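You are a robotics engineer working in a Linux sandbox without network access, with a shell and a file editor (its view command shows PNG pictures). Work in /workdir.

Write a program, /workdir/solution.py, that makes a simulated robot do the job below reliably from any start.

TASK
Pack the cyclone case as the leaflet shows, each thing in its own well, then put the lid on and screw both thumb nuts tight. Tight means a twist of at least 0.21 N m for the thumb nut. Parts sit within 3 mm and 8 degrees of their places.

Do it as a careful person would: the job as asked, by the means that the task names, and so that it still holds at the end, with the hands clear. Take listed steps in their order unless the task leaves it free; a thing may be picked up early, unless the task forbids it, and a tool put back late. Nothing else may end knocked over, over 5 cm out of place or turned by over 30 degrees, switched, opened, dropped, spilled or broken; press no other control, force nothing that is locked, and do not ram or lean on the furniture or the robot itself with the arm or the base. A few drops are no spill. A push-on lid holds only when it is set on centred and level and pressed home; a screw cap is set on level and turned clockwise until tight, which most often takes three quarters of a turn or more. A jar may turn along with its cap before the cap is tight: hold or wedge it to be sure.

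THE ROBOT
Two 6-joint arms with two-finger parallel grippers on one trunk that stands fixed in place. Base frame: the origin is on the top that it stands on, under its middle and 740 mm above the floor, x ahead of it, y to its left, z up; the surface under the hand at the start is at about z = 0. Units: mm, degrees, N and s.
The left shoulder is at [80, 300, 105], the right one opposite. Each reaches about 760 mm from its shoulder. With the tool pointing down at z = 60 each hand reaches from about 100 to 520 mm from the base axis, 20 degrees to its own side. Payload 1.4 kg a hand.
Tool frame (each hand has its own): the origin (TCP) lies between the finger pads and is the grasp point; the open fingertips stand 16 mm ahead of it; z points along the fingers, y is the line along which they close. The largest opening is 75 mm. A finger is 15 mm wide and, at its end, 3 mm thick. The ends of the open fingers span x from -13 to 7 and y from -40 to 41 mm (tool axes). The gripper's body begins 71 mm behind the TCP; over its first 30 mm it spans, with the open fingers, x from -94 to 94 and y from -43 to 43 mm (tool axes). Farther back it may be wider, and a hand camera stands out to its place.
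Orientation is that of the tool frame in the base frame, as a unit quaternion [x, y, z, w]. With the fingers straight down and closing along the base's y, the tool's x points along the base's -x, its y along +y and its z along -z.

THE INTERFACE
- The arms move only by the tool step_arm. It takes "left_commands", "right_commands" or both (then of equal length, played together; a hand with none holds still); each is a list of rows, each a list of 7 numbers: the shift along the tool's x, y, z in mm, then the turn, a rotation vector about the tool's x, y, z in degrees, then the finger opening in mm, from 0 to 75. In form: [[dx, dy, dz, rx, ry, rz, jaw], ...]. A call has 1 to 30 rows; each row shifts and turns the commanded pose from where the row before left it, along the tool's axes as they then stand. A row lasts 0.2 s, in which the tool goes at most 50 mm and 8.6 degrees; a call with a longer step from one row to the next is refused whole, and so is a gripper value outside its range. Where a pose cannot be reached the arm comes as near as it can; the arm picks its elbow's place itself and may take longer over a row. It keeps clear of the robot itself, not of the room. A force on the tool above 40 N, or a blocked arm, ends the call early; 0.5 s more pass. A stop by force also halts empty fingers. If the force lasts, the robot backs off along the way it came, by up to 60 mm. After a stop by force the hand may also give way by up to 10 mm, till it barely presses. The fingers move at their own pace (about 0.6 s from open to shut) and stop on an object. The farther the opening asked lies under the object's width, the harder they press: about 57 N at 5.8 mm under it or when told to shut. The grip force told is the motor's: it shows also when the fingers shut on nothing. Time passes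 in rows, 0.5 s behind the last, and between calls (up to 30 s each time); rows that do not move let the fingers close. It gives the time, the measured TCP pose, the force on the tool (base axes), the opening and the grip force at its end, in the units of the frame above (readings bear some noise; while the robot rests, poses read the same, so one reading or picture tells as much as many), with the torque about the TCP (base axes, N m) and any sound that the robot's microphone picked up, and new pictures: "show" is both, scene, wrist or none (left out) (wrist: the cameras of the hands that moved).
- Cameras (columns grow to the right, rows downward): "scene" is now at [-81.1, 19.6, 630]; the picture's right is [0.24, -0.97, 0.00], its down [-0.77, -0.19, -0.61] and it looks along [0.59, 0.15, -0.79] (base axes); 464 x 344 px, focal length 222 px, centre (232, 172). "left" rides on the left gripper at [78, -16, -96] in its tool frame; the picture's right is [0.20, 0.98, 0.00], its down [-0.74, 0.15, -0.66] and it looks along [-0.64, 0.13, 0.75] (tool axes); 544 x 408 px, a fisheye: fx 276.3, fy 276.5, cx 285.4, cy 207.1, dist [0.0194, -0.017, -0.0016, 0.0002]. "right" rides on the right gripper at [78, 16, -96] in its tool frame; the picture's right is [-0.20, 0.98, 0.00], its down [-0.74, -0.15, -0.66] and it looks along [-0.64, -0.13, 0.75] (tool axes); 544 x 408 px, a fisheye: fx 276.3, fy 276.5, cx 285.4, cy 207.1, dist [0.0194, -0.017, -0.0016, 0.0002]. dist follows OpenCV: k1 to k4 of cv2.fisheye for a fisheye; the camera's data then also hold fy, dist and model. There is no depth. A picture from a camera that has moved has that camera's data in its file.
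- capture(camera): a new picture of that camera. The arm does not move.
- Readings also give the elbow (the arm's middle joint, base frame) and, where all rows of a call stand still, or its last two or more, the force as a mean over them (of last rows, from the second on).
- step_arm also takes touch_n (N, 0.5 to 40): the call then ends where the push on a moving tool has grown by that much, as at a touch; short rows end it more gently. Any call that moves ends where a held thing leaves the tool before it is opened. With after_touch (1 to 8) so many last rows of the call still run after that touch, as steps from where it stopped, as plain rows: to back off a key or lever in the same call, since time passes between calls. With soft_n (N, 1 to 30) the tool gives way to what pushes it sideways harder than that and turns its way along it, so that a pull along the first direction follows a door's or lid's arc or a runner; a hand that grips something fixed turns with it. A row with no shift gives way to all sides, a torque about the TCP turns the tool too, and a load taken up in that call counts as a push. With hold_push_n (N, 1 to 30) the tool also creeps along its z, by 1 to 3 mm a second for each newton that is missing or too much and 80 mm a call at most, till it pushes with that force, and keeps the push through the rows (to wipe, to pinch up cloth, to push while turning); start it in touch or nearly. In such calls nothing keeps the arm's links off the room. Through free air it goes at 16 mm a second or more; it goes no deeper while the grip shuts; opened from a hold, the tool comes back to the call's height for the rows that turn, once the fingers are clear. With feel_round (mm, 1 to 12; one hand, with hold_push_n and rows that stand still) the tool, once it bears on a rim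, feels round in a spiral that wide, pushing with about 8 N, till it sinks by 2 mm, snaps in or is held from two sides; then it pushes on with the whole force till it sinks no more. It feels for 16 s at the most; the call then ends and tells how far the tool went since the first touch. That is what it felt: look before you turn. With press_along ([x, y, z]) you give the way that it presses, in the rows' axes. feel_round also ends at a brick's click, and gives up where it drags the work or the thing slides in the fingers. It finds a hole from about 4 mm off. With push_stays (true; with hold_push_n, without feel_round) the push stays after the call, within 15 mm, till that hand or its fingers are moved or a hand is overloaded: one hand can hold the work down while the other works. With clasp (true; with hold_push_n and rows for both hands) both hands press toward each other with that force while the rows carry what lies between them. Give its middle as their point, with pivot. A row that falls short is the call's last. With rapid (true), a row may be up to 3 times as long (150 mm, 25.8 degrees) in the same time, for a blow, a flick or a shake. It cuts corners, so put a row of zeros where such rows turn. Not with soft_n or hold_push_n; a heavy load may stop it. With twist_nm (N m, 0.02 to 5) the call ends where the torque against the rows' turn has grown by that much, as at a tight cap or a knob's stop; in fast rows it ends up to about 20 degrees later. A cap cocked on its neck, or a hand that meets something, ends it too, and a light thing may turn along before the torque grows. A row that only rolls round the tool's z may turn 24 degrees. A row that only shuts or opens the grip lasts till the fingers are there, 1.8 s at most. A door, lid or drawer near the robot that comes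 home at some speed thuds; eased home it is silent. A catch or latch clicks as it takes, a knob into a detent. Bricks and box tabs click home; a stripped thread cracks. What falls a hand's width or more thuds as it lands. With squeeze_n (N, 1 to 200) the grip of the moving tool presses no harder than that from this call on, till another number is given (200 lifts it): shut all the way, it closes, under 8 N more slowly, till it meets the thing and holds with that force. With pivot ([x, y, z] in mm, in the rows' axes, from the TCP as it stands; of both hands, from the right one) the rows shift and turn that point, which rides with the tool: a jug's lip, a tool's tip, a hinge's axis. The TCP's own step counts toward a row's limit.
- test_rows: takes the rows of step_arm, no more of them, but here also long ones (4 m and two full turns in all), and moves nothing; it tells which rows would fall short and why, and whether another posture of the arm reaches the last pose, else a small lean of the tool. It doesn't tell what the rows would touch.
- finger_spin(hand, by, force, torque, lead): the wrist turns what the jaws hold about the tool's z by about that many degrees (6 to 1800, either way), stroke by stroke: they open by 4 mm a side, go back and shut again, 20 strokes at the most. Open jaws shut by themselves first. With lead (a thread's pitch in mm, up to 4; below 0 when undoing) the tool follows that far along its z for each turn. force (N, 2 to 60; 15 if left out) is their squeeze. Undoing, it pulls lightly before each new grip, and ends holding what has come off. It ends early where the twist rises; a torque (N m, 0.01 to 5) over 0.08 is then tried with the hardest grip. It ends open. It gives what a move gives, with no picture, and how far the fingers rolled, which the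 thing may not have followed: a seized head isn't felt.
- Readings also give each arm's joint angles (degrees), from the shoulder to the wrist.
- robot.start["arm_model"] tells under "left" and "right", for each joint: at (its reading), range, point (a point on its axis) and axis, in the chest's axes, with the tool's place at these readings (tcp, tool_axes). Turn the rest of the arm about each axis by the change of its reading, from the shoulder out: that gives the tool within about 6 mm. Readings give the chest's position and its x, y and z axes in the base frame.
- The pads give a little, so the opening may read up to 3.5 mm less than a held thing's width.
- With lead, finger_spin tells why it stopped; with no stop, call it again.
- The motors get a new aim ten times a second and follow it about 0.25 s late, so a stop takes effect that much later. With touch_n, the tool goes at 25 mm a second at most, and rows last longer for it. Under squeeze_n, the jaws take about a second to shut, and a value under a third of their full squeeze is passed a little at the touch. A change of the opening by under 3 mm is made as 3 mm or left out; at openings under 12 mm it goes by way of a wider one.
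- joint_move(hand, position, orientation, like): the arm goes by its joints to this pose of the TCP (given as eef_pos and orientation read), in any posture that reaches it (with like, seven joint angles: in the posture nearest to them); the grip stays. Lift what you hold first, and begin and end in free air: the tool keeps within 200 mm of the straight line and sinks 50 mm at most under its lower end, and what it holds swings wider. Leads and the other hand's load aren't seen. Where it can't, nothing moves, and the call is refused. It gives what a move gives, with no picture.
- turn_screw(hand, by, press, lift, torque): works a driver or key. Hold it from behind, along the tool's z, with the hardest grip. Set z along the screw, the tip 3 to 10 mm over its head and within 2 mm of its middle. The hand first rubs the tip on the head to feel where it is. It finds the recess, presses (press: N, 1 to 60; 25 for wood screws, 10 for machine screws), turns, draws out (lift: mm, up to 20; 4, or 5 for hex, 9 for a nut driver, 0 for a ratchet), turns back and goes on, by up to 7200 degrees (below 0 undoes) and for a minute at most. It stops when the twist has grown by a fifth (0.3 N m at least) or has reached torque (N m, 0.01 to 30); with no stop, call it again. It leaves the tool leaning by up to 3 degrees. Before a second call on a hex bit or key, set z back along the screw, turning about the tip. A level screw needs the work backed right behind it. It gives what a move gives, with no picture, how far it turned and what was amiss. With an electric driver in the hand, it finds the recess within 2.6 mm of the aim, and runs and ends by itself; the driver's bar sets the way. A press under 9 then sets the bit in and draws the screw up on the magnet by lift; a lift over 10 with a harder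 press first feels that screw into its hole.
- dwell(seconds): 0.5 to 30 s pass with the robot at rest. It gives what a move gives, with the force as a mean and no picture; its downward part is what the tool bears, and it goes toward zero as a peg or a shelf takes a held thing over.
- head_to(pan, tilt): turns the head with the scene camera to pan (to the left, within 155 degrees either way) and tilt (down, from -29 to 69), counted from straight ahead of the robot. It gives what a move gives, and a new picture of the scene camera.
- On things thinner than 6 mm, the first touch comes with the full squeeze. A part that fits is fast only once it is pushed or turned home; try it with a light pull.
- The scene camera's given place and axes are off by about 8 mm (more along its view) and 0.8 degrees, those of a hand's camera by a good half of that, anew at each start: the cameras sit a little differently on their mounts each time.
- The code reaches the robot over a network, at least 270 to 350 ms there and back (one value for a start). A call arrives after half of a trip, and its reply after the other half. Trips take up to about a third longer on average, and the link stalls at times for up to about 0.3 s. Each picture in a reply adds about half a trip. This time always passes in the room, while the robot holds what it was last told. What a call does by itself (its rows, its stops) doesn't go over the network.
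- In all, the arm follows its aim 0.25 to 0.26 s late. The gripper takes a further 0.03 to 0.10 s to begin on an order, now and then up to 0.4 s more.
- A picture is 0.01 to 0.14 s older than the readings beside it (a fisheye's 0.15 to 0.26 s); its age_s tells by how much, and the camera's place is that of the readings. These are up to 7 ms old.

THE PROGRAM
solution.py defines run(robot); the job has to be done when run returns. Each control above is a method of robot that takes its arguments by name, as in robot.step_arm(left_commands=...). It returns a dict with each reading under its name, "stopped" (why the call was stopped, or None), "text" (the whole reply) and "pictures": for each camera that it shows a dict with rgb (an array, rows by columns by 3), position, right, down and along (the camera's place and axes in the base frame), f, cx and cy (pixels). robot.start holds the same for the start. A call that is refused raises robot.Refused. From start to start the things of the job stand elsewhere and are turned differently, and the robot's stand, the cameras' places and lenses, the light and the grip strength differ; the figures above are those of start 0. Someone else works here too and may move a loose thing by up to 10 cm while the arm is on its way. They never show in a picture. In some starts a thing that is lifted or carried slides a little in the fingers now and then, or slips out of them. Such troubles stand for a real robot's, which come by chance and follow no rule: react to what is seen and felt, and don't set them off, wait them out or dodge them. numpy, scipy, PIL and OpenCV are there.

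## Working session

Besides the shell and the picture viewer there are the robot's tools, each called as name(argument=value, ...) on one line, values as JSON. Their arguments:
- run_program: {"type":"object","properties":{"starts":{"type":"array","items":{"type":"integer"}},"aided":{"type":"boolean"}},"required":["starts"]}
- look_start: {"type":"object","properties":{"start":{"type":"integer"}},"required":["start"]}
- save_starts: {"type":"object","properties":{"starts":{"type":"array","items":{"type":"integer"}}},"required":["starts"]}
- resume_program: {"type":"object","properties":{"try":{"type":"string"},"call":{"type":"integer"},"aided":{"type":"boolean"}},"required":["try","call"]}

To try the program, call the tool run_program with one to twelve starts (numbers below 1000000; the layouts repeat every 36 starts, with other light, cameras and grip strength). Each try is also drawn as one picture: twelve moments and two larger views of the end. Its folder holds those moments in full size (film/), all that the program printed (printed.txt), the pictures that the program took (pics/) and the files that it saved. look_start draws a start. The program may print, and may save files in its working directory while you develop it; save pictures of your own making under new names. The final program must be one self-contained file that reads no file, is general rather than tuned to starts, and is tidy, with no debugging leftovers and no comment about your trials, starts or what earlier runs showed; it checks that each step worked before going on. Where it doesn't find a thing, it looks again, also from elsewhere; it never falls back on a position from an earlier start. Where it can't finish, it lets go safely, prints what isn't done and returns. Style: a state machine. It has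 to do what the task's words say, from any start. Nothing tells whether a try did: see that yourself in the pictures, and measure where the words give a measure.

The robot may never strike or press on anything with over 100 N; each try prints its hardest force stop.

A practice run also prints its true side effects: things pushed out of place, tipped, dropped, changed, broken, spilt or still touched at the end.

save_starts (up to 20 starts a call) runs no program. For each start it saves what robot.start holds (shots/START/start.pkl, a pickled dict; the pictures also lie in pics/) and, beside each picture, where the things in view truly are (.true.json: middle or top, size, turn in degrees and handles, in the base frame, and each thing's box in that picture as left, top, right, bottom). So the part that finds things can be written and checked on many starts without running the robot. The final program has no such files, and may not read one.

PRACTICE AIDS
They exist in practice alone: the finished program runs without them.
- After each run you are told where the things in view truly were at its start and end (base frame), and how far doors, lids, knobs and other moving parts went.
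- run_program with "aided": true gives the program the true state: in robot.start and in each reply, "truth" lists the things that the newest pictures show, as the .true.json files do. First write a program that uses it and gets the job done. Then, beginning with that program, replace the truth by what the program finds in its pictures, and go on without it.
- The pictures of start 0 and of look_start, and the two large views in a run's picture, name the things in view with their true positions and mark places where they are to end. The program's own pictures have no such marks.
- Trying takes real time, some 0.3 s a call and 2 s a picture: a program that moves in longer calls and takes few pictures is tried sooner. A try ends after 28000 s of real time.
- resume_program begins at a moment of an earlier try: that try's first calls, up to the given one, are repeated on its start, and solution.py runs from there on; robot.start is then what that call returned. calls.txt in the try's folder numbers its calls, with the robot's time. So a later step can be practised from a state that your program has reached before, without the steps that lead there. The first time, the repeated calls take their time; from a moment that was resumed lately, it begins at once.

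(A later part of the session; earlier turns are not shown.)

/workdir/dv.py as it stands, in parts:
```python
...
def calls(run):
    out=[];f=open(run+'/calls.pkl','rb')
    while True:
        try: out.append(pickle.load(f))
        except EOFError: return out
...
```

run_program(starts=[31,36,61,40,41,44,45,51,53,38,42,43], aided=true)

```text
start 31: the program ran to its end; ended at 179 s after 85 calls; force stops 0; side effects: none; picture: runs/032_start31/film.png
truly, at the start (base frame, mm): cyclone case middle [368.0, 85.0, 51.0], turned -135.0 degrees; large battery middle [216.0, -210.0, 31.0], turned -35.0 degrees; large battery middle [213.0, 151.0, 31.0], turned -161.0 degrees; large battery middle [230.0, -18.0, 31.0], turned -135.0 degrees; large battery middle [100.0, -145.0, 31.0], turned -59.0 degrees; tablet tube middle [569.0, 105.0, 33.0], turned 143.0 degrees; antiseptic flask middle [535.0, 67.0, 33.0], turned 132.0 degrees; pocket radio middle [117.0, 31.0, 31.0], turned -41.0 degrees; pocket torch middle [166.0, 46.0, 15.0], turned -45.0 degrees; flat sardine tin middle [589.0, 216.0, 30.0], turned -121.0 degrees; flat sardine tin middle [225.0, -85.0, 30.0], turned -135.0 degrees; storm candle middle [453.0, 227.0, 29.0], turned -132.0 degrees; storm candle middle [436.0, -38.0, 29.0], turned -41.0 degrees; storm candle middle [359.0, 290.0, 29.0], turned -94.0 degrees; storm matchbox middle [165.0, -80.0, 27.0], turned -40.0 degrees; bandage roll middle [146.0, -248.0, 27.0], turned 4.0 degrees
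truly, at the end (base frame, mm): cyclone case middle [368.0, 85.0, 51.0], turned -135.0 degrees; large battery middle [216.0, -210.0, 31.0], turned -35.0 degrees; large battery middle [213.0, 151.0, 31.0], turned -161.0 degrees; large battery middle [230.0, -18.0, 31.0], turned -135.0 degrees; large battery middle [175.0, -175.0, 17.0], turned 21.0 degrees; tablet tube middle [569.0, 105.0, 33.0], turned 143.0 degrees; antiseptic flask middle [535.0, 67.0, 33.0], turned 132.0 degrees; pocket radio middle [117.0, 31.0, 31.0], turned -41.0 degrees; pocket torch middle [166.0, 46.0, 15.0], turned -45.0 degrees; flat sardine tin middle [589.0, 216.0, 30.0], turned -121.0 degrees; flat sardine tin middle [225.0, -85.0, 30.0], turned -135.0 degrees; storm candle middle [453.0, 227.0, 29.0], turned -132.0 degrees; storm candle middle [436.0, -38.0, 29.0], turned -41.0 degrees; storm candle middle [359.0, 290.0, 29.0], turned -94.0 degrees; storm matchbox middle [165.0, -80.0, 27.0], turned -40.0 degrees; bandage roll middle [146.0, -248.0, 27.0], turned 4.0 degrees
Not done: battery, battery, battery, battery, flask, tube, torch, radio, tin, tin, candle, candle, candle, bandage, matchbox, lid, nut, nut
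packed 0 tight dict_values([]) setbacks 12 calls 85

start 36: the program ran to its end; ended at 1710 s after 703 calls; force stops 0; side effects: none; picture: runs/032_start36/film.png
truly, at the start (base frame, mm): cyclone case middle [403.0, 120.0, 51.0], turned -135.0 degrees; large battery middle [279.0, -81.0, 31.0], turned 135.0 degrees; large battery middle [196.0, -35.0, 31.0], turned -144.0 degrees; large battery middle [261.0, 18.0, 31.0], turned -132.0 degrees; large battery middle [345.0, -64.0, 31.0], turned -47.0 degrees; tablet tube middle [534.0, 227.0, 33.0], turned -45.0 degrees; antiseptic flask middle [503.0, 257.0, 33.0], turned -42.0 degrees; pocket radio middle [130.0, 64.0, 31.0], turned -65.0 degrees; pocket torch middle [202.0, 81.0, 15.0], turned -45.0 degrees; flat sardine tin middle [618.0, 190.0, 30.0], turned 102.0 degrees; flat sardine tin middle [265.0, -39.0, 30.0], turned -135.0 degrees; storm candle middle [690.0, 303.0, 29.0], turned 100.0 degrees; storm candle middle [458.0, 328.0, 29.0], turned -147.0 degrees; storm candle middle [403.0, 305.0, 29.0], turned -47.0 degrees; storm matchbox middle [265.0, -127.0, 27.0], turned -45.0 degrees; bandage roll middle [416.0, -59.0, 27.0], turned 132.0 degrees
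truly, at the end (base frame, mm): cyclone case middle [403.0, 120.0, 51.0], turned -135.0 degrees; orange lid middle [403.0, 120.0, 77.0], turned -135.0 degrees; thumb nut middle [489.0, 207.0, 99.0], turned -136.0 degrees; thumb nut middle [317.0, 34.0, 99.0], turned -135.0 degrees
The case is packed and closed.
packed 18 tight dict_values([np.int64(2280), np.int64(2340)]) setbacks 1 calls 703

start 61: the program ran to its end; ended at 1892 s after 821 calls; force stops 0; side effects: none; picture: runs/032_start61/film.png
truly, at the start (base frame, mm): cyclone case middle [368.0, 85.0, 51.0], turned -135.0 degrees; large battery middle [228.0, -138.0, 31.0], turned 135.0 degrees; large battery middle [228.0, -223.0, 31.0], turned -127.0 degrees; large battery middle [55.0, -154.0, 31.0], turned 72.0 degrees; large battery middle [172.0, -176.0, 31.0], turned -129.0 degrees; tablet tube middle [511.0, 180.0, 33.0], turned -42.0 degrees; antiseptic flask middle [452.0, 251.0, 33.0], turned -32.0 degrees; pocket radio middle [213.0, 133.0, 31.0], turned -137.0 degrees; pocket torch middle [182.0, 17.0, 15.0], turned -48.0 degrees; flat sardine tin middle [606.0, 214.0, 30.0], turned -130.0 degrees; flat sardine tin middle [230.0, -74.0, 30.0], turned -135.0 degrees; storm candle middle [539.0, 56.0, 29.0], turned 142.0 degrees; storm candle middle [323.0, 237.0, 29.0], turned -170.0 degrees; storm candle middle [660.0, 189.0, 29.0], turned -158.0 degrees; storm matchbox middle [129.0, -80.0, 27.0], turned -83.0 degrees; bandage roll middle [284.0, -93.0, 27.0], turned 48.0 degrees
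truly, at the end (base frame, mm): cyclone case middle [365.0, 85.0, 51.0], turned -135.0 degrees; orange lid middle [366.0, 85.0, 77.0], turned -135.0 degrees; thumb nut middle [452.0, 170.0, 99.0], turned -144.0 degrees; thumb nut middle [278.0, -1.0, 99.0], turned 18.0 degrees
The case is packed and closed.
packed 18 tight dict_values([np.int64(2280), np.int64(2210)]) setbacks 3 calls 821

start 40: the program ran to its end; ended at 1567 s after 675 calls; force stops 0; side effects: none; picture: runs/032_start40/film.png
truly, at the start (base frame, mm): cyclone case middle [350.0, 220.0, 51.0], turned -90.0 degrees; large battery middle [405.0, -10.0, 31.0], turned -180.0 degrees; large battery middle [372.0, -199.0, 31.0], turned 11.0 degrees; large battery middle [316.0, 46.0, 31.0], turned -87.0 degrees; large battery middle [290.0, -70.0, 31.0], turned 35.0 degrees; tablet tube middle [480.0, 456.0, 33.0], turned -16.0 degrees; antiseptic flask middle [415.0, 425.0, 33.0], turned 158.0 degrees; pocket radio middle [204.0, 10.0, 31.0], turned 13.0 degrees; pocket torch middle [197.0, 133.0, 15.0], turned 94.0 degrees; flat sardine tin middle [539.0, 528.0, 30.0], turned 74.0 degrees; flat sardine tin middle [365.0, 10.0, 30.0], turned -90.0 degrees; storm candle middle [201.0, 292.0, 29.0], turned -119.0 degrees; storm candle middle [286.0, 407.0, 29.0], turned -93.0 degrees; storm candle middle [197.0, 347.0, 29.0], turned -4.0 degrees; storm matchbox middle [314.0, -6.0, 27.0], turned 163.0 degrees; bandage roll middle [425.0, 50.0, 27.0], turned 90.0 degrees
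truly, at the end (base frame, mm): cyclone case middle [350.0, 220.0, 51.0], turned -90.0 degrees; orange lid middle [350.0, 220.0, 77.0], turned -90.0 degrees; thumb nut middle [350.0, 98.0, 99.0], turned 51.0 degrees; thumb nut middle [350.0, 342.0, 99.0], turned 172.0 degrees
The case is packed and closed.
packed 18 tight dict_values([np.int64(2280), np.int64(2280)]) setbacks 1 calls 675

start 41: the program ran to its end; ended at 2115 s after 861 calls; force stops 0; side effects: none; picture: runs/032_start41/film.png
truly, at the start (base frame, mm): cyclone case middle [332.0, 49.0, 51.0], turned -135.0 degrees; large battery middle [179.0, -324.0, 31.0], turned 123.0 degrees; large battery middle [98.0, -55.0, 31.0], turned -129.0 degrees; large battery middle [56.0, -118.0, 31.0], turned -128.0 degrees; large battery middle [109.0, -175.0, 31.0], turned -71.0 degrees; tablet tube middle [450.0, 180.0, 33.0], turned -75.0 degrees; antiseptic flask middle [555.0, 90.0, 33.0], turned 105.0 degrees; pocket radio middle [187.0, 106.0, 31.0], turned 43.0 degrees; pocket torch middle [111.0, 12.0, 15.0], turned -49.0 degrees; flat sardine tin middle [534.0, 145.0, 30.0], turned -135.0 degrees; flat sardine tin middle [188.0, -124.0, 30.0], turned -136.0 degrees; storm candle middle [287.0, 229.0, 29.0], turned 1.0 degrees; storm candle middle [371.0, 259.0, 29.0], turned 16.0 degrees; storm candle middle [627.0, 165.0, 29.0], turned -33.0 degrees; storm matchbox middle [144.0, -104.0, 27.0], turned -119.0 degrees; bandage roll middle [153.0, -222.0, 27.0], turned -101.0 degrees
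truly, at the end (base frame, mm): cyclone case middle [332.0, 49.0, 51.0], turned -135.0 degrees; orange lid middle [331.0, 49.0, 77.0], turned -135.0 degrees; thumb nut middle [246.0, -37.0, 99.0], turned -35.0 degrees; thumb nut middle [418.0, 135.0, 99.0], turned -126.0 degrees
The case is packed and closed.
packed 18 tight dict_values([np.int64(2280), np.int64(2280)]) setbacks 4 calls 861

start 44: the program ran to its end; ended at 2106 s after 899 calls; force stops 0; side effects: none; picture: runs/032_start44/film.png
truly, at the start (base frame, mm): cyclone case middle [403.0, 120.0, 51.0], turned -135.0 degrees; large battery middle [363.0, -86.0, 31.0], turned -47.0 degrees; large battery middle [203.0, -23.0, 31.0], turned -143.0 degrees; large battery middle [265.0, 18.0, 31.0], turned -135.0 degrees; large battery middle [181.0, -158.0, 31.0], turned -152.0 degrees; tablet tube middle [616.0, 154.0, 33.0], turned 3.0 degrees; antiseptic flask middle [579.0, 267.0, 33.0], turned -97.0 degrees; pocket radio middle [128.0, 57.0, 31.0], turned -72.0 degrees; pocket torch middle [231.0, 169.0, 15.0], turned 19.0 degrees; flat sardine tin middle [605.0, 216.0, 30.0], turned -135.0 degrees; flat sardine tin middle [265.0, -39.0, 30.0], turned -135.0 degrees; storm candle middle [726.0, 276.0, 29.0], turned 157.0 degrees; storm candle middle [353.0, 295.0, 29.0], turned 88.0 degrees; storm candle middle [516.0, 295.0, 29.0], turned 71.0 degrees; storm matchbox middle [233.0, -251.0, 27.0], turned -72.0 degrees; bandage roll middle [415.0, -60.0, 27.0], turned 27.0 degrees
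truly, at the end (base frame, mm): cyclone case middle [403.0, 120.0, 51.0], turned -135.0 degrees; orange lid middle [404.0, 120.0, 77.0], turned -135.0 degrees; thumb nut middle [489.0, 207.0, 99.0], turned 91.0 degrees; thumb nut middle [317.0, 34.0, 99.0], turned 81.0 degrees
The case is packed and closed.
packed 18 tight dict_values([np.int64(2280), np.int64(2240)]) setbacks 5 calls 899

start 45: the program ran to its end; ended at 1530 s after 647 calls; force stops 0; side effects: none; picture: runs/032_start45/film.png
truly, at the start (base frame, mm): cyclone case middle [350.0, 20.0, 51.0], turned -90.0 degrees; large battery middle [465.0, -191.0, 31.0], turned 4.0 degrees; large battery middle [316.0, -216.0, 31.0], turned -88.0 degrees; large battery middle [325.0, -150.0, 31.0], turned -90.0 degrees; large battery middle [446.0, -272.0, 31.0], turned -37.0 degrees; tablet tube middle [467.0, 335.0, 33.0], turned -105.0 degrees; antiseptic flask middle [411.0, 230.0, 33.0], turned -162.0 degrees; pocket radio middle [214.0, -198.0, 31.0], turned 15.0 degrees; pocket torch middle [201.0, -69.0, 15.0], turned -75.0 degrees; flat sardine tin middle [190.0, 142.0, 30.0], turned -84.0 degrees; flat sardine tin middle [378.0, -192.0, 30.0], turned -75.0 degrees; storm candle middle [321.0, 187.0, 29.0], turned -81.0 degrees; storm candle middle [255.0, 205.0, 29.0], turned -81.0 degrees; storm candle middle [472.0, 237.0, 29.0], turned 116.0 degrees; storm matchbox middle [493.0, -20.0, 27.0], turned -141.0 degrees; bandage roll middle [485.0, -137.0, 27.0], turned 3.0 degrees
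truly, at the end (base frame, mm): cyclone case middle [350.0, 20.0, 51.0], turned -90.0 degrees; orange lid middle [350.0, 20.0, 77.0], turned -90.0 degrees; thumb nut middle [350.0, -102.0, 99.0], turned 40.0 degrees; thumb nut middle [350.0, 142.0, 99.0], turned 43.0 degrees
The case is packed and closed.
packed 18 tight dict_values([np.int64(2280), np.int64(2280)]) setbacks 0 calls 647

start 51: the program ran to its end; ended at 1755 s after 730 calls; force stops 0; side effects: none; picture: runs/032_start51/film.png
truly, at the start (base frame, mm): cyclone case middle [403.0, 120.0, 51.0], turned -135.0 degrees; large battery middle [241.0, -131.0, 31.0], turned -58.0 degrees; large battery middle [223.0, 4.0, 31.0], turned -135.0 degrees; large battery middle [222.0, 155.0, 31.0], turned -62.0 degrees; large battery middle [233.0, -229.0, 31.0], turned -20.0 degrees; tablet tube middle [699.0, 215.0, 33.0], turned 11.0 degrees; antiseptic flask middle [533.0, 58.0, 33.0], turned 26.0 degrees; pocket radio middle [148.0, 9.0, 31.0], turned -57.0 degrees; pocket torch middle [191.0, 80.0, 15.0], turned -42.0 degrees; flat sardine tin middle [661.0, 276.0, 30.0], turned 31.0 degrees; flat sardine tin middle [265.0, -39.0, 30.0], turned -135.0 degrees; storm candle middle [439.0, 360.0, 29.0], turned -150.0 degrees; storm candle middle [507.0, 284.0, 29.0], turned 89.0 degrees; storm candle middle [588.0, 183.0, 29.0], turned -63.0 degrees; storm matchbox middle [244.0, -18.0, 27.0], turned -135.0 degrees; bandage roll middle [336.0, -53.0, 27.0], turned 45.0 degrees
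truly, at the end (base frame, mm): cyclone case middle [403.0, 120.0, 51.0], turned -135.0 degrees; orange lid middle [404.0, 121.0, 77.0], turned -135.0 degrees; thumb nut middle [317.0, 34.0, 99.0], turned 36.0 degrees; thumb nut middle [489.0, 206.0, 99.0], turned 90.0 degrees
The case is packed and closed.
packed 18 tight dict_values([np.int64(2280), np.int64(2250)]) setbacks 1 calls 730

start 53: the program ran to its end; ended at 1690 s after 722 calls; force stops 0; side effects: none; picture: runs/032_start53/film.png
truly, at the start (base frame, mm): cyclone case middle [403.0, 120.0, 51.0], turned -135.0 degrees; large battery middle [390.0, -83.0, 31.0], turned -11.0 degrees; large battery middle [223.0, 4.0, 31.0], turned -135.0 degrees; large battery middle [265.0, 18.0, 31.0], turned -135.0 degrees; large battery middle [194.0, -210.0, 31.0], turned 170.0 degrees; tablet tube middle [616.0, 200.0, 33.0], turned -54.0 degrees; antiseptic flask middle [531.0, 259.0, 33.0], turned -22.0 degrees; pocket radio middle [157.0, 59.0, 31.0], turned -57.0 degrees; pocket torch middle [205.0, 141.0, 15.0], turned 62.0 degrees; flat sardine tin middle [718.0, 232.0, 30.0], turned 33.0 degrees; flat sardine tin middle [261.0, -58.0, 30.0], turned -136.0 degrees; storm candle middle [477.0, 272.0, 29.0], turned -135.0 degrees; storm candle middle [391.0, 324.0, 29.0], turned -108.0 degrees; storm candle middle [352.0, 278.0, 29.0], turned -51.0 degrees; storm matchbox middle [434.0, -44.0, 27.0], turned -56.0 degrees; bandage roll middle [336.0, -53.0, 27.0], turned 45.0 degrees
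truly, at the end (base frame, mm): cyclone case middle [402.0, 121.0, 51.0], turned -135.0 degrees; orange lid middle [402.0, 121.0, 77.0], turned -135.0 degrees; thumb nut middle [316.0, 34.0, 99.0], turned -29.0 degrees; thumb nut middle [489.0, 207.0, 99.0], turned 46.0 degrees
The case is packed and closed.
packed 18 tight dict_values([np.int64(2280), np.int64(2250)]) setbacks 5 calls 722

start 38: the program ran to its end; ended at 761 s after 355 calls; force stops 0; side effects: none; picture: runs/032_start38/film.png
truly, at the start (base frame, mm): cyclone case middle [368.0, 85.0, 51.0], turned -135.0 degrees; large battery middle [230.0, -293.0, 31.0], turned 99.0 degrees; large battery middle [457.0, -19.0, 31.0], turned -28.0 degrees; large battery middle [186.0, 119.0, 31.0], turned 160.0 degrees; large battery middle [144.0, -164.0, 31.0], turned -14.0 degrees; tablet tube middle [339.0, 264.0, 33.0], turned -139.0 degrees; antiseptic flask middle [688.0, 221.0, 33.0], turned -5.0 degrees; pocket radio middle [114.0, 14.0, 31.0], turned -50.0 degrees; pocket torch middle [155.0, 50.0, 15.0], turned -45.0 degrees; flat sardine tin middle [583.0, 183.0, 30.0], turned -136.0 degrees; flat sardine tin middle [230.0, -74.0, 30.0], turned -135.0 degrees; storm candle middle [528.0, 215.0, 29.0], turned -93.0 degrees; storm candle middle [465.0, 282.0, 29.0], turned -24.0 degrees; storm candle middle [403.0, 336.0, 29.0], turned 147.0 degrees; storm matchbox middle [171.0, -45.0, 27.0], turned -127.0 degrees; bandage roll middle [287.0, -89.0, 27.0], turned 44.0 degrees
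truly, at the end (base frame, mm): cyclone case middle [368.0, 85.0, 51.0], turned -135.0 degrees; large battery middle [497.0, 114.0, 43.0], turned -163.0 degrees; large battery middle [465.0, 82.0, 43.0], turned 31.0 degrees; large battery middle [404.0, 21.0, 43.0], turned 52.0 degrees; large battery middle [435.0, 52.0, 43.0], turned 44.0 degrees; tablet tube middle [373.0, -9.0, 45.0], turned 165.0 degrees; antiseptic flask middle [78.0, -100.0, 14.0], turned 30.0 degrees; pocket radio middle [117.0, 17.0, 31.0], turned -49.0 degrees; pocket torch middle [155.0, 50.0, 15.0], turned -45.0 degrees; flat sardine tin middle [583.0, 183.0, 30.0], turned -136.0 degrees; flat sardine tin middle [230.0, -74.0, 30.0], turned -135.0 degrees; storm candle middle [528.0, 215.0, 29.0], turned -93.0 degrees; storm candle middle [465.0, 282.0, 29.0], turned -24.0 degrees; storm candle middle [403.0, 336.0, 29.0], turned 147.0 degrees; storm matchbox middle [171.0, -45.0, 27.0], turned -127.0 degrees; bandage roll middle [287.0, -89.0, 27.0], turned 44.0 degrees
Not done: flask, torch, radio, tin, tin, candle, candle, candle, bandage, matchbox, lid, nut, nut
packed 5 tight dict_values([]) setbacks 10 calls 355

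start 42: the program ran to its end; ended at 322 s after 133 calls; force stops 0; side effects: none; picture: runs/032_start42/film.png
truly, at the start (base frame, mm): cyclone case middle [403.0, 120.0, 51.0], turned -135.0 degrees; large battery middle [145.0, -11.0, 31.0], turned 167.0 degrees; large battery middle [223.0, 153.0, 31.0], turned -103.0 degrees; large battery middle [443.0, -40.0, 31.0], turned -141.0 degrees; large battery middle [160.0, -143.0, 31.0], turned -135.0 degrees; tablet tube middle [735.0, 188.0, 33.0], turned 124.0 degrees; antiseptic flask middle [753.0, 248.0, 33.0], turned -52.0 degrees; pocket radio middle [143.0, 74.0, 31.0], turned -40.0 degrees; pocket torch middle [202.0, 81.0, 15.0], turned -45.0 degrees; flat sardine tin middle [604.0, 236.0, 30.0], turned -130.0 degrees; flat sardine tin middle [229.0, -64.0, 30.0], turned -116.0 degrees; storm candle middle [591.0, 112.0, 29.0], turned 35.0 degrees; storm candle middle [351.0, 284.0, 29.0], turned -66.0 degrees; storm candle middle [425.0, 342.0, 29.0], turned -128.0 degrees; storm matchbox middle [518.0, 35.0, 27.0], turned 16.0 degrees; bandage roll middle [336.0, -62.0, 27.0], turned 44.0 degrees
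truly, at the end (base frame, mm): cyclone case middle [403.0, 120.0, 51.0], turned -135.0 degrees; large battery middle [439.0, 57.0, 43.0], turned 158.0 degrees; large battery middle [470.0, 87.0, 43.0], turned 118.0 degrees; large battery middle [501.0, 118.0, 43.0], turned -50.0 degrees; large battery middle [125.0, -268.0, 17.0], turned 151.0 degrees; tablet tube middle [735.0, 188.0, 33.0], turned 124.0 degrees; antiseptic flask middle [753.0, 248.0, 33.0], turned -52.0 degrees; pocket radio middle [143.0, 74.0, 31.0], turned -40.0 degrees; pocket torch middle [202.0, 81.0, 15.0], turned -45.0 degrees; flat sardine tin middle [604.0, 236.0, 30.0], turned -130.0 degrees; flat sardine tin middle [229.0, -64.0, 30.0], turned -116.0 degrees; storm candle middle [591.0, 112.0, 29.0], turned 35.0 degrees; storm candle middle [351.0, 284.0, 29.0], turned -66.0 degrees; storm candle middle [425.0, 342.0, 29.0], turned -128.0 degrees; storm matchbox middle [518.0, 35.0, 27.0], turned 16.0 degrees; bandage roll middle [336.0, -62.0, 27.0], turned 44.0 degrees
Not done: battery, flask, tube, torch, radio, tin, tin, candle, candle, candle, bandage, matchbox, lid, nut, nut
packed 3 tight dict_values([]) setbacks 9 calls 133

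start 43: the program ran to its end; ended at 1431 s after 609 calls; force stops 0; side effects: none; picture: runs/032_start43/film.png
truly, at the start (base frame, mm): cyclone case middle [403.0, 120.0, 51.0], turned -135.0 degrees; large battery middle [221.0, 142.0, 31.0], turned 93.0 degrees; large battery middle [223.0, 4.0, 31.0], turned -135.0 degrees; large battery middle [265.0, 18.0, 31.0], turned -135.0 degrees; large battery middle [225.0, -210.0, 31.0], turned 166.0 degrees; tablet tube middle [648.0, 222.0, 33.0], turned -165.0 degrees; antiseptic flask middle [506.0, 244.0, 33.0], turned -45.0 degrees; pocket radio middle [126.0, 60.0, 31.0], turned -42.0 degrees; pocket torch middle [202.0, 81.0, 15.0], turned -45.0 degrees; flat sardine tin middle [728.0, 259.0, 30.0], turned 79.0 degrees; flat sardine tin middle [251.0, -91.0, 30.0], turned -148.0 degrees; storm candle middle [477.0, 272.0, 29.0], turned -135.0 degrees; storm candle middle [614.0, 159.0, 29.0], turned 115.0 degrees; storm candle middle [356.0, 295.0, 29.0], turned 18.0 degrees; storm matchbox middle [210.0, -48.0, 27.0], turned -147.0 degrees; bandage roll middle [336.0, -53.0, 27.0], turned 45.0 degrees
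truly, at the end (base frame, mm): cyclone case middle [403.0, 120.0, 51.0], turned -135.0 degrees; orange lid middle [404.0, 120.0, 77.0], turned -135.0 degrees; thumb nut middle [317.0, 34.0, 99.0], turned 28.0 degrees; thumb nut middle [489.0, 207.0, 99.0], turned 39.0 degrees
The case is packed and closed.
packed 18 tight dict_values([np.int64(2280), np.int64(2340)]) setbacks 0 calls 609
```

```bash
cd /workdir; cut -c1-210 runs/032_start31/log.txt | sed -n '14,90p'
```

```text
[21 73] survey > survey  cpu 1
[23 78]    look  +lid[494 465 42]
[23 78] survey > survey  cpu 1
[25 82]    look 
[25 82] survey > survey  cpu 1
[25 82] survey > choose  cpu 0
[25 82] choose > approach battery left cost 5 lean 0 open 55 at [93 -146 29] -> (-112, 71) cpu 7
[28 100]    look battery loose fit 1.2 65/84 err [0.7 0.2 -1.4] tilt 0/0
[30 103]    look battery loose fit 0.8 81/101 err [0.9 0.1 -1.4] tilt 0/0
[33 110]    plunge approach battery [0.2 -0.4 4.5 -3.6] [0.1 1.4 0.1 3.2] -> [0.3 1.9 0.9 -0.6] F [2 -7 1]
[33 110] approach > grip  cpu 1
[33 110]    at 
[34 112] grip > lift 32.2 cpu 0
[36 115] SETBACK lift Setback('out of reach')
[36 115] lift > recover  cpu 0
[39 118]    look battery held fit 1.3 75/92 err [0.9 -0.3 0.1] tilt 3/3
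[39 118] recover > carry  cpu 0
[40 120] SETBACK carry Setback('out of reach')
[40 120] carry > recover  cpu 0
[43 123]    look battery held fit 1.2 75/90 err [0.4 -0.9 -0.3] tilt 3/3
[43 123] recover > carry  cpu 0
[44 125] SETBACK carry Setback('out of reach')
[44 125] carry > recover  cpu 0
[47 128]    look battery held fit 1.2 74/90 err [0.5 -0.8 0.2] tilt 4/3
[47 128] recover > carry  cpu 0
[48 130] SETBACK carry Setback('out of reach')
[48 130] carry > recover  cpu 0
[51 133]    look battery held fit 1.2 74/90 err [0.7 -0.8 -0.3] tilt 4/3
[51 133] recover > carry  cpu 0
[52 134] SETBACK carry Setback('out of reach')
[52 134] carry > recover  cpu 0
[55 138]    look battery held fit 1.2 74/90 err [0.7 -0.8 0.1] tilt 4/3
[55 138] recover > carry  cpu 0
[56 139] SETBACK carry Setback('out of reach')
[56 139] carry > recover  cpu 0
[59 142]    look battery held fit 1.1 74/90 err [0.8 -0.7 -0.5] tilt 4/3
[59 142] recover > carry  cpu 0
[60 144] SETBACK carry Setback('out of reach')
[60 144] carry > recover  cpu 0
[63 147]    look battery held fit 1.2 74/91 err [0.8 -0.8 -0.0] tilt 4/3
[63 147] recover > carry  cpu 0
[64 149] SETBACK carry Setback('out of reach')
[64 149] carry > recover  cpu 0
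[67 152]    look battery held fit 1.2 74/92 err [0.8 -0.7 0.4] tilt 4/3
[67 152] recover > carry  cpu 0
[68 154] SETBACK carry Setback('out of reach')
[68 154] carry > recover  cpu 0
[71 157]    look battery held fit 1.2 74/92 err [0.9 -0.6 -0.2] tilt 4/4
[71 157] recover > carry  cpu 0
[72 159] SETBACK carry Setback('out of reach')
[72 159] carry > recover  cpu 0
[75 162]    look battery held fit 1.1 74/92 err [0.9 -0.6 0.1] tilt 4/4
[75 162] recover > carry  cpu 0
[76 163] SETBACK carry Setback('out of reach')
[76 163] carry > recover  cpu 0
[79 167]    look battery held fit 1.2 72/92 err [1.1 -0.7 0.6] tilt 4/4
[79 167] recover > carry  cpu 0
[80 168] SETBACK carry Setback('out of reach')
[80 168] carry > recover  cpu 0
[80 168] recover > finish  cpu 0
[85 179] finish > None  cpu 0
```

```bash
cd /workdir && cut -c1-210 runs/032_start42/log.txt | tail -52
```

```text
[79 194] choose > approach battery left cost 8 lean 15 open 55 at [152 -145 29] -> (-68, 71) cpu 2
[81 202]    look battery loose fit 1.8 79/88 err [0.9 0.0 -1.6] tilt 0/0
[83 206]    look battery loose fit 1.6 82/88 err [0.7 0.6 -1.6] tilt 0/0
[84 208] approach > choose  cpu 1
[84 208] choose > survey  cpu 0
[86 214]    look 
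[86 214] survey > survey  cpu 0
[86 214] survey > choose  cpu 0
[86 214] choose > approach battery left cost 8 lean 20 open 55 at [436 -42 29] -> (-68, 71) cpu 2
[88 221]    look battery loose fit 1.3 73/88 err [0.4 0.3 -1.7] tilt 0/0
[90 224]    look battery loose fit 1.4 82/102 err [0.5 0.4 -1.8] tilt 0/0
[92 229]    plunge approach battery [0.1 -0.3 -0.8 0.4] -> [0.2 0.1 0.4 -3.3] F [4 -4 1]
[94 232] approach > grip  cpu 1
[94 232]    at 
[95 233] grip > lift 32.2 cpu 0
[97 236]    look battery held fit 2.2 81/97 err [1.0 0.6 -1.4] tilt 1/1
[97 236] lift > carry  cpu 0
[99 241]    look battery held fit 2.8 83/96 err [0.7 0.2 -0.6] tilt 4/3
[99 241] carry > fit  cpu 0
[100 243]    lower 49 foot [-1.1 3.1 50.7] tilt 1.1 F [3 -1 -0]
[101 244]    look battery held fit 2.4 75/91 err [0.5 0.1 -0.6] tilt 1/1
[103 249]    plunge fit battery [2.0 0.5 -0.0 0.9] -> [-0.4 0.8 0.4 -0.1] F [2 -2 0]
[103 249] fit > sink  cpu 0
[104 250]    lower 13 foot [0.6 -0.3 12.7] tilt 0.2 F [7 -4 2]
[104 250] sink > release  cpu 0
[107 254]    look battery loose fit 3.4 66/73 err [0.1 0.1 -1.4] tilt 0/0
[107 254] release > choose  cpu 0
[107 254] choose > approach battery left cost 20 lean 30 open 55 at [147 -244 29] -> (-112, 71) cpu 0
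[109 259]    look battery loose fit 2.5 74/83 err [0.8 0.6 -1.8] tilt 0/0
[111 262]    look battery loose fit 2.7 82/95 err [0.8 0.5 -1.8] tilt 0/0
[115 271]    plunge approach battery [-0.0 -0.4 -0.9 2.9] [0.0 -0.1 -0.0 -6.0] [-0.0 -0.4 1.3 -2.7] -> [0.3 0.8 1.2 -2.3] F [-1 2 2]
[115 271] approach > grip  cpu 0
[115 271]    at 
[116 273] grip > lift 32.3 cpu 0
[117 275] SETBACK lift Setback('stopped in row 5 (left hand): the held thing left the tool; the commanded pose is now the measured one')
[117 275] lift > recover  cpu 0
[120 279]    look battery loose fit 1.9 38/43 err [1.0 0.5 -0.9] tilt 90/90 +battery[117 -270 16]
[120 279] recover > choose  cpu 0
[120 279] choose > survey  cpu 0
[122 282]    look 
[122 282] survey > survey  cpu 0
[122 282] survey > choose  cpu 0
[124 288]    look 
[124 288] choose > choose  cpu 1
[126 296]    look  +nut[54 -221 11]
[126 296] choose > choose  cpu 1
[129 306]    look 
[129 306] choose > choose  cpu 1
[131 314]    look 
[131 314] choose > choose  cpu 1
[131 314] choose > finish  cpu 0
[133 322] finish > None  cpu 0
```

```bash
cd /workdir && grep -n "flask" runs/032_start38/log.txt | cut -c1-200 | head -70; tail -25 runs/032_start38/log.txt | cut -c1-200
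```

```text
9:[17 50]    look  +flask[696 219 33]
140:[169 383] choose > approach flask left cost 27 lean 50 open 39 at [698 213 32] -> table[80 -100 0] cpu 0
141:[171 390]    look flask loose fit 2.5 38/41 err [-1.4 -0.1 -0.6] tilt 0/0
142:[173 393]    look flask loose fit 1.4 80/108 err [-1.4 -0.1 -0.6] tilt 0/0
143:[177 402]    plunge approach flask [-0.3 -1.4 -2.5 2.1] [0.2 1.2 0.8 3.3] [0.2 -0.4 0.0 -1.6] -> [0.4 0.3 -0.4 0.1] F [-10 0 -1]
147:[180 407]    look flask held fit 1.7 61/107 err [-1.9 -1.8 0.7] tilt 1/2
149:[182 413]    look flask held fit 1.8 61/106 err [-0.9 0.1 3.0] tilt 0/1
152:[187 421]    look flask loose fit 3.0 18/20 err [1.4 1.2 -0.5] tilt 0/0
154:[187 421] choose > approach flask right cost 5 lean 0 open 39 at [83 -104 33] -> (107, 71) cpu 1
155:[191 436]    look flask loose fit 1.7 52/66 err [0.4 -0.7 -0.5] tilt 0/0
156:[193 439]    look flask loose fit 1.9 61/83 err [0.5 -0.6 -0.5] tilt 0/0
157:[195 443]    plunge approach flask [0.0 0.2 0.5 0.3] -> [-0.1 1.0 -1.5 -0.9] F [0 -1 2]
163:[200 451]    look flask loose fit 1.5 46/67 err [0.5 0.3 0.0] tilt 90/90 +flask[86 -51 14]
169:[202 455] choose > approach flask right cost 67 lean 0 open 36 at [86 -51 14] -> table[108 -84 14] cpu 1
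170:[204 462]    look flask loose fit 1.1 45/70 err [0.6 0.3 0.1] tilt 90/90
171:[206 466]    look flask loose fit 0.4 64/101 err [0.6 0.3 0.0] tilt 90/90
172:[208 471]    plunge approach flask [-0.1 0.8 -0.6 0.6] -> [-0.3 0.8 1.7 -11.0] F [-1 2 10]
173:[212 478] SETBACK approach Setback("the hand didn't get to the flask")
175:[216 483]    look flask loose fit 1.0 44/67 err [0.8 0.0 0.0] tilt 90/90
177:[216 483] choose > approach flask right cost 80 lean 0 open 36 at [85 -51 14] -> table[108 -84 14] cpu 1
178:[218 487]    look flask loose fit 1.0 44/71 err [0.9 0.0 0.1] tilt 90/90
179:[220 491]    look flask loose fit 0.6 58/99 err [0.9 0.1 0.1] tilt 90/90
180:[222 495]    plunge approach flask [0.1 -0.2 -0.2 3.1] -> [0.2 0.7 2.1 -9.1] F [-1 -1 11]
181:[226 503] SETBACK approach Setback("the hand didn't get to the flask")
183:[230 508]    look flask loose fit 0.9 44/72 err [0.9 0.1 0.1] tilt 90/90
184:[232 514]    look flask loose fit 1.6 47/71 err [0.9 0.2 0.1] tilt 90/90
186:[232 514] choose > approach flask right cost 86 lean 0 open 36 at [85 -51 14] -> table[108 -84 14] cpu 1
187:[234 521]    look flask loose fit 1.0 48/69 err [0.9 0.1 0.1] tilt 90/90
188:[236 524]    look flask loose fit 0.7 59/101 err [0.9 0.2 0.1] tilt 90/90
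189:[238 529]    plunge approach flask [0.0 0.9 1.0 1.8] -> [0.1 0.2 -0.0 -9.7] F [-2 2 9]
190:[242 536] SETBACK approach Setback("the hand didn't get to the flask")
192:[246 541]    look flask loose fit 1.0 45/67 err [0.9 0.1 0.1] tilt 90/90
194:[246 541] choose > approach flask right cost 89 lean 0 open 36 at [85 -51 14] -> table[108 -84 14] cpu 1
195:[248 546]    look flask loose fit 1.0 45/72 err [0.8 0.1 0.1] tilt 90/90
196:[250 549]    look flask loose fit 0.6 59/99 err [0.8 0.1 0.1] tilt 90/90
197:[252 554]    plunge approach flask [0.1 -0.1 1.0 3.7] -> [-0.3 0.7 -0.9 -9.2] F [-1 1 10]
198:[256 561] SETBACK approach Setback("the hand didn't get to the flask")
200:[260 566]    look flask loose fit 1.0 45/66 err [1.0 -0.1 0.1] tilt 90/90
202:[260 566] choose > approach flask right cost 97 lean 0 open 42 at [85 -51 14] -> table[108 -84 14] cpu 1
203:[262 570]    look flask loose fit 0.9 47/70 err [1.1 -0.0 0.1] tilt 90/90
204:[264 573]    look flask loose fit 0.4 60/101 err [1.2 0.1 0.1] tilt 90/90
205:[266 578]    plunge approach flask [0.2 0.0 0.2 4.2] -> [0.0 0.3 0.4 -8.8] F [-1 1 12]
206:[270 585] SETBACK approach Setback("the hand didn't get to the flask")
208:[274 590]    look flask loose fit 1.0 42/68 err [1.1 0.1 0.1] tilt 90/90
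210:[274 590] choose > approach flask right cost 103 lean 0 open 42 at [85 -52 14] -> table[108 -84 14] cpu 1
211:[276 594]    look flask loose fit 1.0 48/70 err [1.1 0.1 0.1] tilt 90/90
212:[278 597]    look flask loose fit 0.4 57/98 err [1.1 0.1 0.1] tilt 90/90
213:[280 602]    plunge approach flask [-0.0 1.0 0.4 4.0] -> [0.0 0.1 -0.6 -8.8] F [0 3 10]
214:[284 609] SETBACK approach Setback("the hand didn't get to the flask")
216:[288 614]    look flask loose fit 1.0 46/67 err [1.0 0.1 0.2] tilt 90/90
218:[288 614] choose > approach flask right cost 115 lean 15 open 50 at [85 -52 14] -> table[112 -100 14] cpu 1
219:[290 618]    look flask loose fit 0.8 46/73 err [1.0 0.1 0.2] tilt 90/90
220:[292 621]    look flask loose fit 0.1 60/101 err [1.0 0.1 0.2] tilt 90/90
221:[294 626]    plunge approach flask [-0.2 0.2 0.7 3.0] -> [0.1 0.4 -1.1 -0.3] F [2 -2 2]
225:[297 631]    look flask held fit 1.5 46/97 err [2.3 -0.4 1.9] tilt 90/90
227:[300 641]    look flask held fit -0.4 38/92 err [0.6 1.2 1.1] tilt 90/91
230:[305 649]    look flask lost fit -0.7 3/70 err [-6.2 0.2 -0.0] tilt 90/90 -flask
233:[307 658]    look  +flask[79 -115 14]
238:[309 663] choose > approach flask right cost 90 lean 15 open 50 at [79 -115 14] -> table[64 -72 14] cpu 1
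239:[311 668]    look flask loose fit 2.0 54/80 err [0.3 -0.4 -0.0] tilt 90/90
240:[313 671]    look flask loose fit 2.2 77/104 err [0.1 -0.5 0.0] tilt 90/90
241:[316 678]    plunge approach flask [0.2 0.7 0.8 3.1] [-0.3 0.3 0.0 -0.2] -> [0.1 1.1 0.0 -1.0] F [1 -1 2]
245:[319 683]    look flask held fit 2.4 75/91 err [0.9 -0.8 0.1] tilt 91/90
247:[321 690]    look flask held fit 2.8 76/99 err [1.1 -0.1 1.1] tilt 89/89
250:[326 698]    look flask loose fit 2.0 57/79 err [0.6 0.8 0.0] tilt 90/90
252:[326 698] choose > approach flask right cost 75 lean 26 open 39 at [81 -100 14] -> table[80 -100 0] cpu 1
253:[328 707]    look flask loose fit 1.7 42/68 err [0.3 0.4 -0.0] tilt 90/90
254:[330 710]    look flask loose fit 1.7 59/91 err [0.4 0.4 0.0] tilt 90/90
255:[332 714]    plunge approach flask [0.1 0.2 0.6 1.0] -> [0.1 0.1 0.7 -29.1] F [0 0 1]
258:[338 721]    look flask loose fit 1.6 48/71 err [0.4 0.2 0.0] tilt 90/90
[319 683]    look flask held fit 2.4 75/91 err [0.9 -0.8 0.1] tilt 91/90
[319 683] lift > carry  cpu 1
[321 690]    look flask held fit 2.8 76/99 err [1.1 -0.1 1.1] tilt 89/89
[321 690] carry > set_down  cpu 1
[323 694] set_down > release  cpu 0
[326 698]    look flask loose fit 2.0 57/79 err [0.6 0.8 0.0] tilt 90/90
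[326 698] release > choose  cpu 1
[326 698] choose > approach flask right cost 75 lean 26 open 39 at [81 -100 14] -> table[80 -100 0] cpu 1
[328 707]    look flask loose fit 1.7 42/68 err [0.3 0.4 -0.0] tilt 90/90
[330 710]    look flask loose fit 1.7 59/91 err [0.4 0.4 0.0] tilt 90/90
[332 714]    plunge approach flask [0.1 0.2 0.6 1.0] -> [0.1 0.1 0.7 -29.1] F [0 0 1]
[334 716] SETBACK approach Setback('out of reach')
[334 716] approach > recover  cpu 1
[338 721]    look flask loose fit 1.6 48/71 err [0.4 0.2 0.0] tilt 90/90
[338 721] recover > choose  cpu 0
[338 721] choose > approach flask right cost 83 lean 50 open 39 at [81 -100 14] -> table[80 -100 0] cpu 1
[341 733]    look flask loose fit 1.8 62/81 err [0.3 0.3 0.1] tilt 90/90
[343 736]    look flask loose fit 0.9 43/67 err [0.3 0.2 0.0] tilt 90/90
[346 743]    plunge approach flask [0.2 -1.1 -1.4 -0.6] [-0.1 -0.8 -1.0 0.9] -> [0.1 0.8 2.4 -4.5] F [-1 1 1]
[348 745] SETBACK approach Setback('out of reach')
[348 745] approach > recover  cpu 1
[352 750]    look flask loose fit 1.7 55/71 err [0.3 0.2 0.1] tilt 90/90
[352 750] recover > choose  cpu 1
[352 750] choose > finish  cpu 0
[355 760] finish > None  cpu 0
```

```bash
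cd /workdir && python - <<'E'
import pickle,dv
for run,ks in (('runs/032_start31',(33,34,35,36,37,38,40,44,81,82,83,84,85)),('runs/032_start38',(196,197,198,208,209,332,333,346,347,348)),('runs/032_start42',(116,117))):
    C=dv.calls(run)
    for k in ks:
        n,kk,r=C[k];h='left' if 'left_commands' in kk else 'right'
        print(run[9:],k,h,len(kk.get(h+'_commands',[])),r[h+'_eef_pos'],r[h+'_joint angles'],r[h+'_width'],r['stopped'])
        print('   ',' | '.join(l for l in r['text'].split('\n') if 'reach' in l or 'clear' in l or 'limit' in l)[:300])
E
grep -c "would meet" runs/032_start*/calls.txt; grep SETBACK runs/032_start{36,61,40,41,44,51,53}/log.txt | cut -c1-190
```

```text
start31 33 left 6 [79.1, -178.2, 67.4] [82.3, 41.9, 0.0, 60.8, 70.2, 89.7, 88.0] 55.0 None
    
start31 34 left 1 [79.3, -178.3, 66.9] [82.4, 42.0, 0.0, 60.9, 70.1, 89.8, 87.9] 32.2 None
    
start31 35 left 4 [81.8, -184.8, 140.8] [82.1, 44.8, 0.0, 39.3, 86.0, 89.7, 88.1] 32.2 None
    left hand out of reach, approached as far as the arm can: row 4 (row 4: the arm would meet the other arm; short by 15.0 mm and 2.0 degrees)
start31 36 left 1 [81.6, -185.0, 141.2] [82.2, 44.7, 0.0, 39.3, 86.0, 89.7, 88.1] 32.2 None
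    left hand out of reach, approached as far as the arm can: row 1 (row 1: the arm would meet the other arm; short by 28.0 mm and 2.0 degrees)
start31 37 left 1 [81.9, -185.1, 141.3] [82.2, 44.7, 0.0, 39.3, 86.0, 89.7, 88.1] 32.2 None
    
start31 38 left 2 [81.9, -185.1, 141.4] [82.2, 44.7, 0.0, 39.3, 86.0, 89.7, 88.1] 32.2 None
    left hand out of reach, approached as far as the arm can: row 1 (row 1: the arm would meet the other arm; short by 19.0 mm and 3.0 degrees)
start31 40 left 18 [81.9, -185.2, 141.7] [82.2, 44.7, 0.0, 39.2, 86.0, 89.7, 88.1] 32.2 None
    left hand out of reach, approached as far as the arm can: row 1 (row 1: the arm would meet the other arm; short by 24.0 mm and 4.0 degrees)
start31 44 left 2 [81.6, -185.2, 142.3] [82.2, 44.6, 0.0, 39.2, 86.0, 89.7, 88.1] 32.2 None
    left hand out of reach, approached as far as the arm can: row 1 (row 1: the arm would meet the other arm; short by 23.0 mm and 6.0 degrees)
start31 81 left 4 [82.0, -185.2, 143.1] [82.2, 44.2, 0.0, 39.8, 85.5, 89.8, 88.1] 32.2 stopped in row 1 (left hand): the force on the tool changed by as much as was asked; the commanded pose now lies on the row's line, as far along as the tool got
    
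start31 82 left 1 [81.7, -185.7, 143.3] [82.2, 44.2, 0.0, 39.9, 85.3, 89.9, 88.1] 46.1 None
    
start31 83 left 1 [81.7, -189.8, 152.7] [82.2, 44.4, 0.0, 37.5, 85.9, 89.6, 88.2] 46.1 None
    
start31 84 left 25 [147.1, 521.7, 255.3] [-67.6, -20.2, 0.0, 93.3, 74.3, 91.2, -0.5] 46.1 None
    
start31 85 right 1 [134.6, -502.1, 242.6] [-71.3, -21.9, 0.0, 95.9, 77.8, 89.0, 3.7] 75.0 None
    
start38 196 right 1 [70.2, -98.8, 70.3] [71.2, -16.5, 0.0, 131.9, 64.0, 86.2, 89.1] 16.1 None
    
start38 197 right 4 [71.9, -98.2, 155.3] [70.8, -17.4, 0.0, 113.1, 83.1, 86.2, 88.6] 0.0 stopped in row 4 (right hand): the held thing left the tool; the commanded pose is now the measured one
    
start38 198 right 1 [71.9, -98.3, 155.3] [70.8, -17.4, 0.0, 113.1, 83.1, 86.2, 88.6] 0.0 None
    
start38 208 right 6 [76.3, -53.0, 37.4] [81.3, 7.0, 0.0, 117.7, 54.8, 85.9, 12.5] 36.1 None
    
start38 209 right 6 [74.9, -52.8, 35.6] [81.6, 6.5, 0.0, 118.6, 53.9, 86.0, 13.3] 36.1 None
    
start38 332 right 6 [87.3, -120.8, 59.4] [40.0, -35.4, 0.0, 154.1, 56.2, 60.4, 100.1] 39.8 None
    right hand out of reach, approached as far as the arm can: row 2 (row 2: the arm would meet the robot's body; short by 6.0 mm and 0.0 degrees)
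start38 333 right 15 [87.3, -120.8, 59.4] [40.0, -35.4, 0.0, 154.1, 56.2, 60.4, 100.1] 39.8 None
    right hand out of reach, approached as far as the arm can: row 1 (row 1: the arm would meet the robot's body; short by 3.0 mm and 0.0 degrees)
start38 346 right 6 [90.9, -124.5, 31.0] [43.8, -37.5, 0.0, 159.4, 41.7, 38.2, -69.8] 38.9 None
    right hand out of reach, approached as far as the arm can: row 5 (row 5: the arm would meet the robot's body; short by 3.0 mm and 0.0 degrees)
start38 347 right 3 [91.2, -123.8, 31.3] [43.9, -37.5, 0.0, 159.4, 41.4, 38.2, -69.7] 38.9 None
    right hand out of reach, approached as far as the arm can: row 1 (row 1: the arm would meet the robot's body; short by 4.0 mm and 0.0 degrees)
start38 348 right 3 [91.2, -123.8, 31.3] [43.9, -37.5, 0.0, 159.4, 41.4, 38.2, -69.7] 38.9 None
    right hand out of reach, approached as far as the arm can: row 1 (row 1: the arm would meet the robot's body; short by 4.0 mm and 0.0 degrees)
start42 116 left 1 [147.7, -251.0, 61.5] [69.1, 55.4, 0.0, 48.1, 64.8, 62.1, 111.0] 32.3 None
    
start42 117 left 5 [143.6, -228.6, 150.7] [68.8, 54.7, 0.0, 28.4, 86.5, 62.4, 110.2] 8.2 stopped in row 5 (left hand): the held thing left the tool; the commanded pose is now the measured one
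    
runs/032_start31/calls.txt:0
runs/032_start36/calls.txt:0
runs/032_start38/calls.txt:0
runs/032_start40/calls.txt:0
runs/032_start41/calls.txt:0
runs/032_start42/calls.txt:0
runs/032_start43/calls.txt:0
runs/032_start44/calls.txt:0
runs/032_start45/calls.txt:0
runs/032_start51/calls.txt:0
runs/032_start53/calls.txt:0
runs/032_start61/calls.txt:0
runs/032_start36/log.txt:[143 350] SETBACK approach Setback("the flask doesn't show clearly")
runs/032_start61/log.txt:[38 112] SETBACK approach Setback("the hand didn't get to the battery")
runs/032_start61/log.txt:[253 557] SETBACK fit Setback("the radio doesn't go into its seat")
runs/032_start61/log.txt:[671 1500] SETBACK approach Setback("the nut doesn't show clearly")
runs/032_start40/log.txt:[558 1245] SETBACK approach Setback("the nut doesn't show clearly")
runs/032_start41/log.txt:[430 1022] SETBACK approach Setback("the bandage doesn't show clearly")
runs/032_start41/log.txt:[520 1206] SETBACK fit Setback("the matchbox doesn't go into its seat")
runs/032_start41/log.txt:[539 1245] SETBACK approach Setback("the bandage doesn't show clearly")
runs/032_start44/log.txt:[214 455] SETBACK lift Setback('stopped in row 4 (left hand): the held thing left the tool; the commanded pose is now the measured one')
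runs/032_start44/log.txt:[270 589] SETBACK carry Setback('stopped in row 5 (right hand): the held thing left the tool; the commanded pose is now the measured one')
runs/032_start44/log.txt:[286 624] SETBACK approach Setback('out of reach')
runs/032_start44/log.txt:[322 704] SETBACK approach Setback('out of reach')
runs/032_start44/log.txt:[335 730] SETBACK approach Setback('out of reach')
runs/032_start51/log.txt:[499 1071] SETBACK approach Setback("the nut doesn't show clearly")
runs/032_start53/log.txt:[102 255] SETBACK lift Setback('stopped in row 4 (left hand): the held thing left the tool; the commanded pose is now the measured one')
runs/032_start53/log.txt:[132 321] SETBACK lift Setback('stopped in row 4 (right hand): the held thing left the tool; the commanded pose is now the measured one')
runs/032_start53/log.txt:[280 621] SETBACK fit Setback('stopped in row 4 (left hand): the held thing left the tool; the commanded pose is now the measured one')
runs/032_start53/log.txt:[434 924] SETBACK approach Setback("the matchbox doesn't show clearly")
runs/032_start53/log.txt:[443 947] SETBACK approach Setback("the matchbox doesn't show clearly")
```

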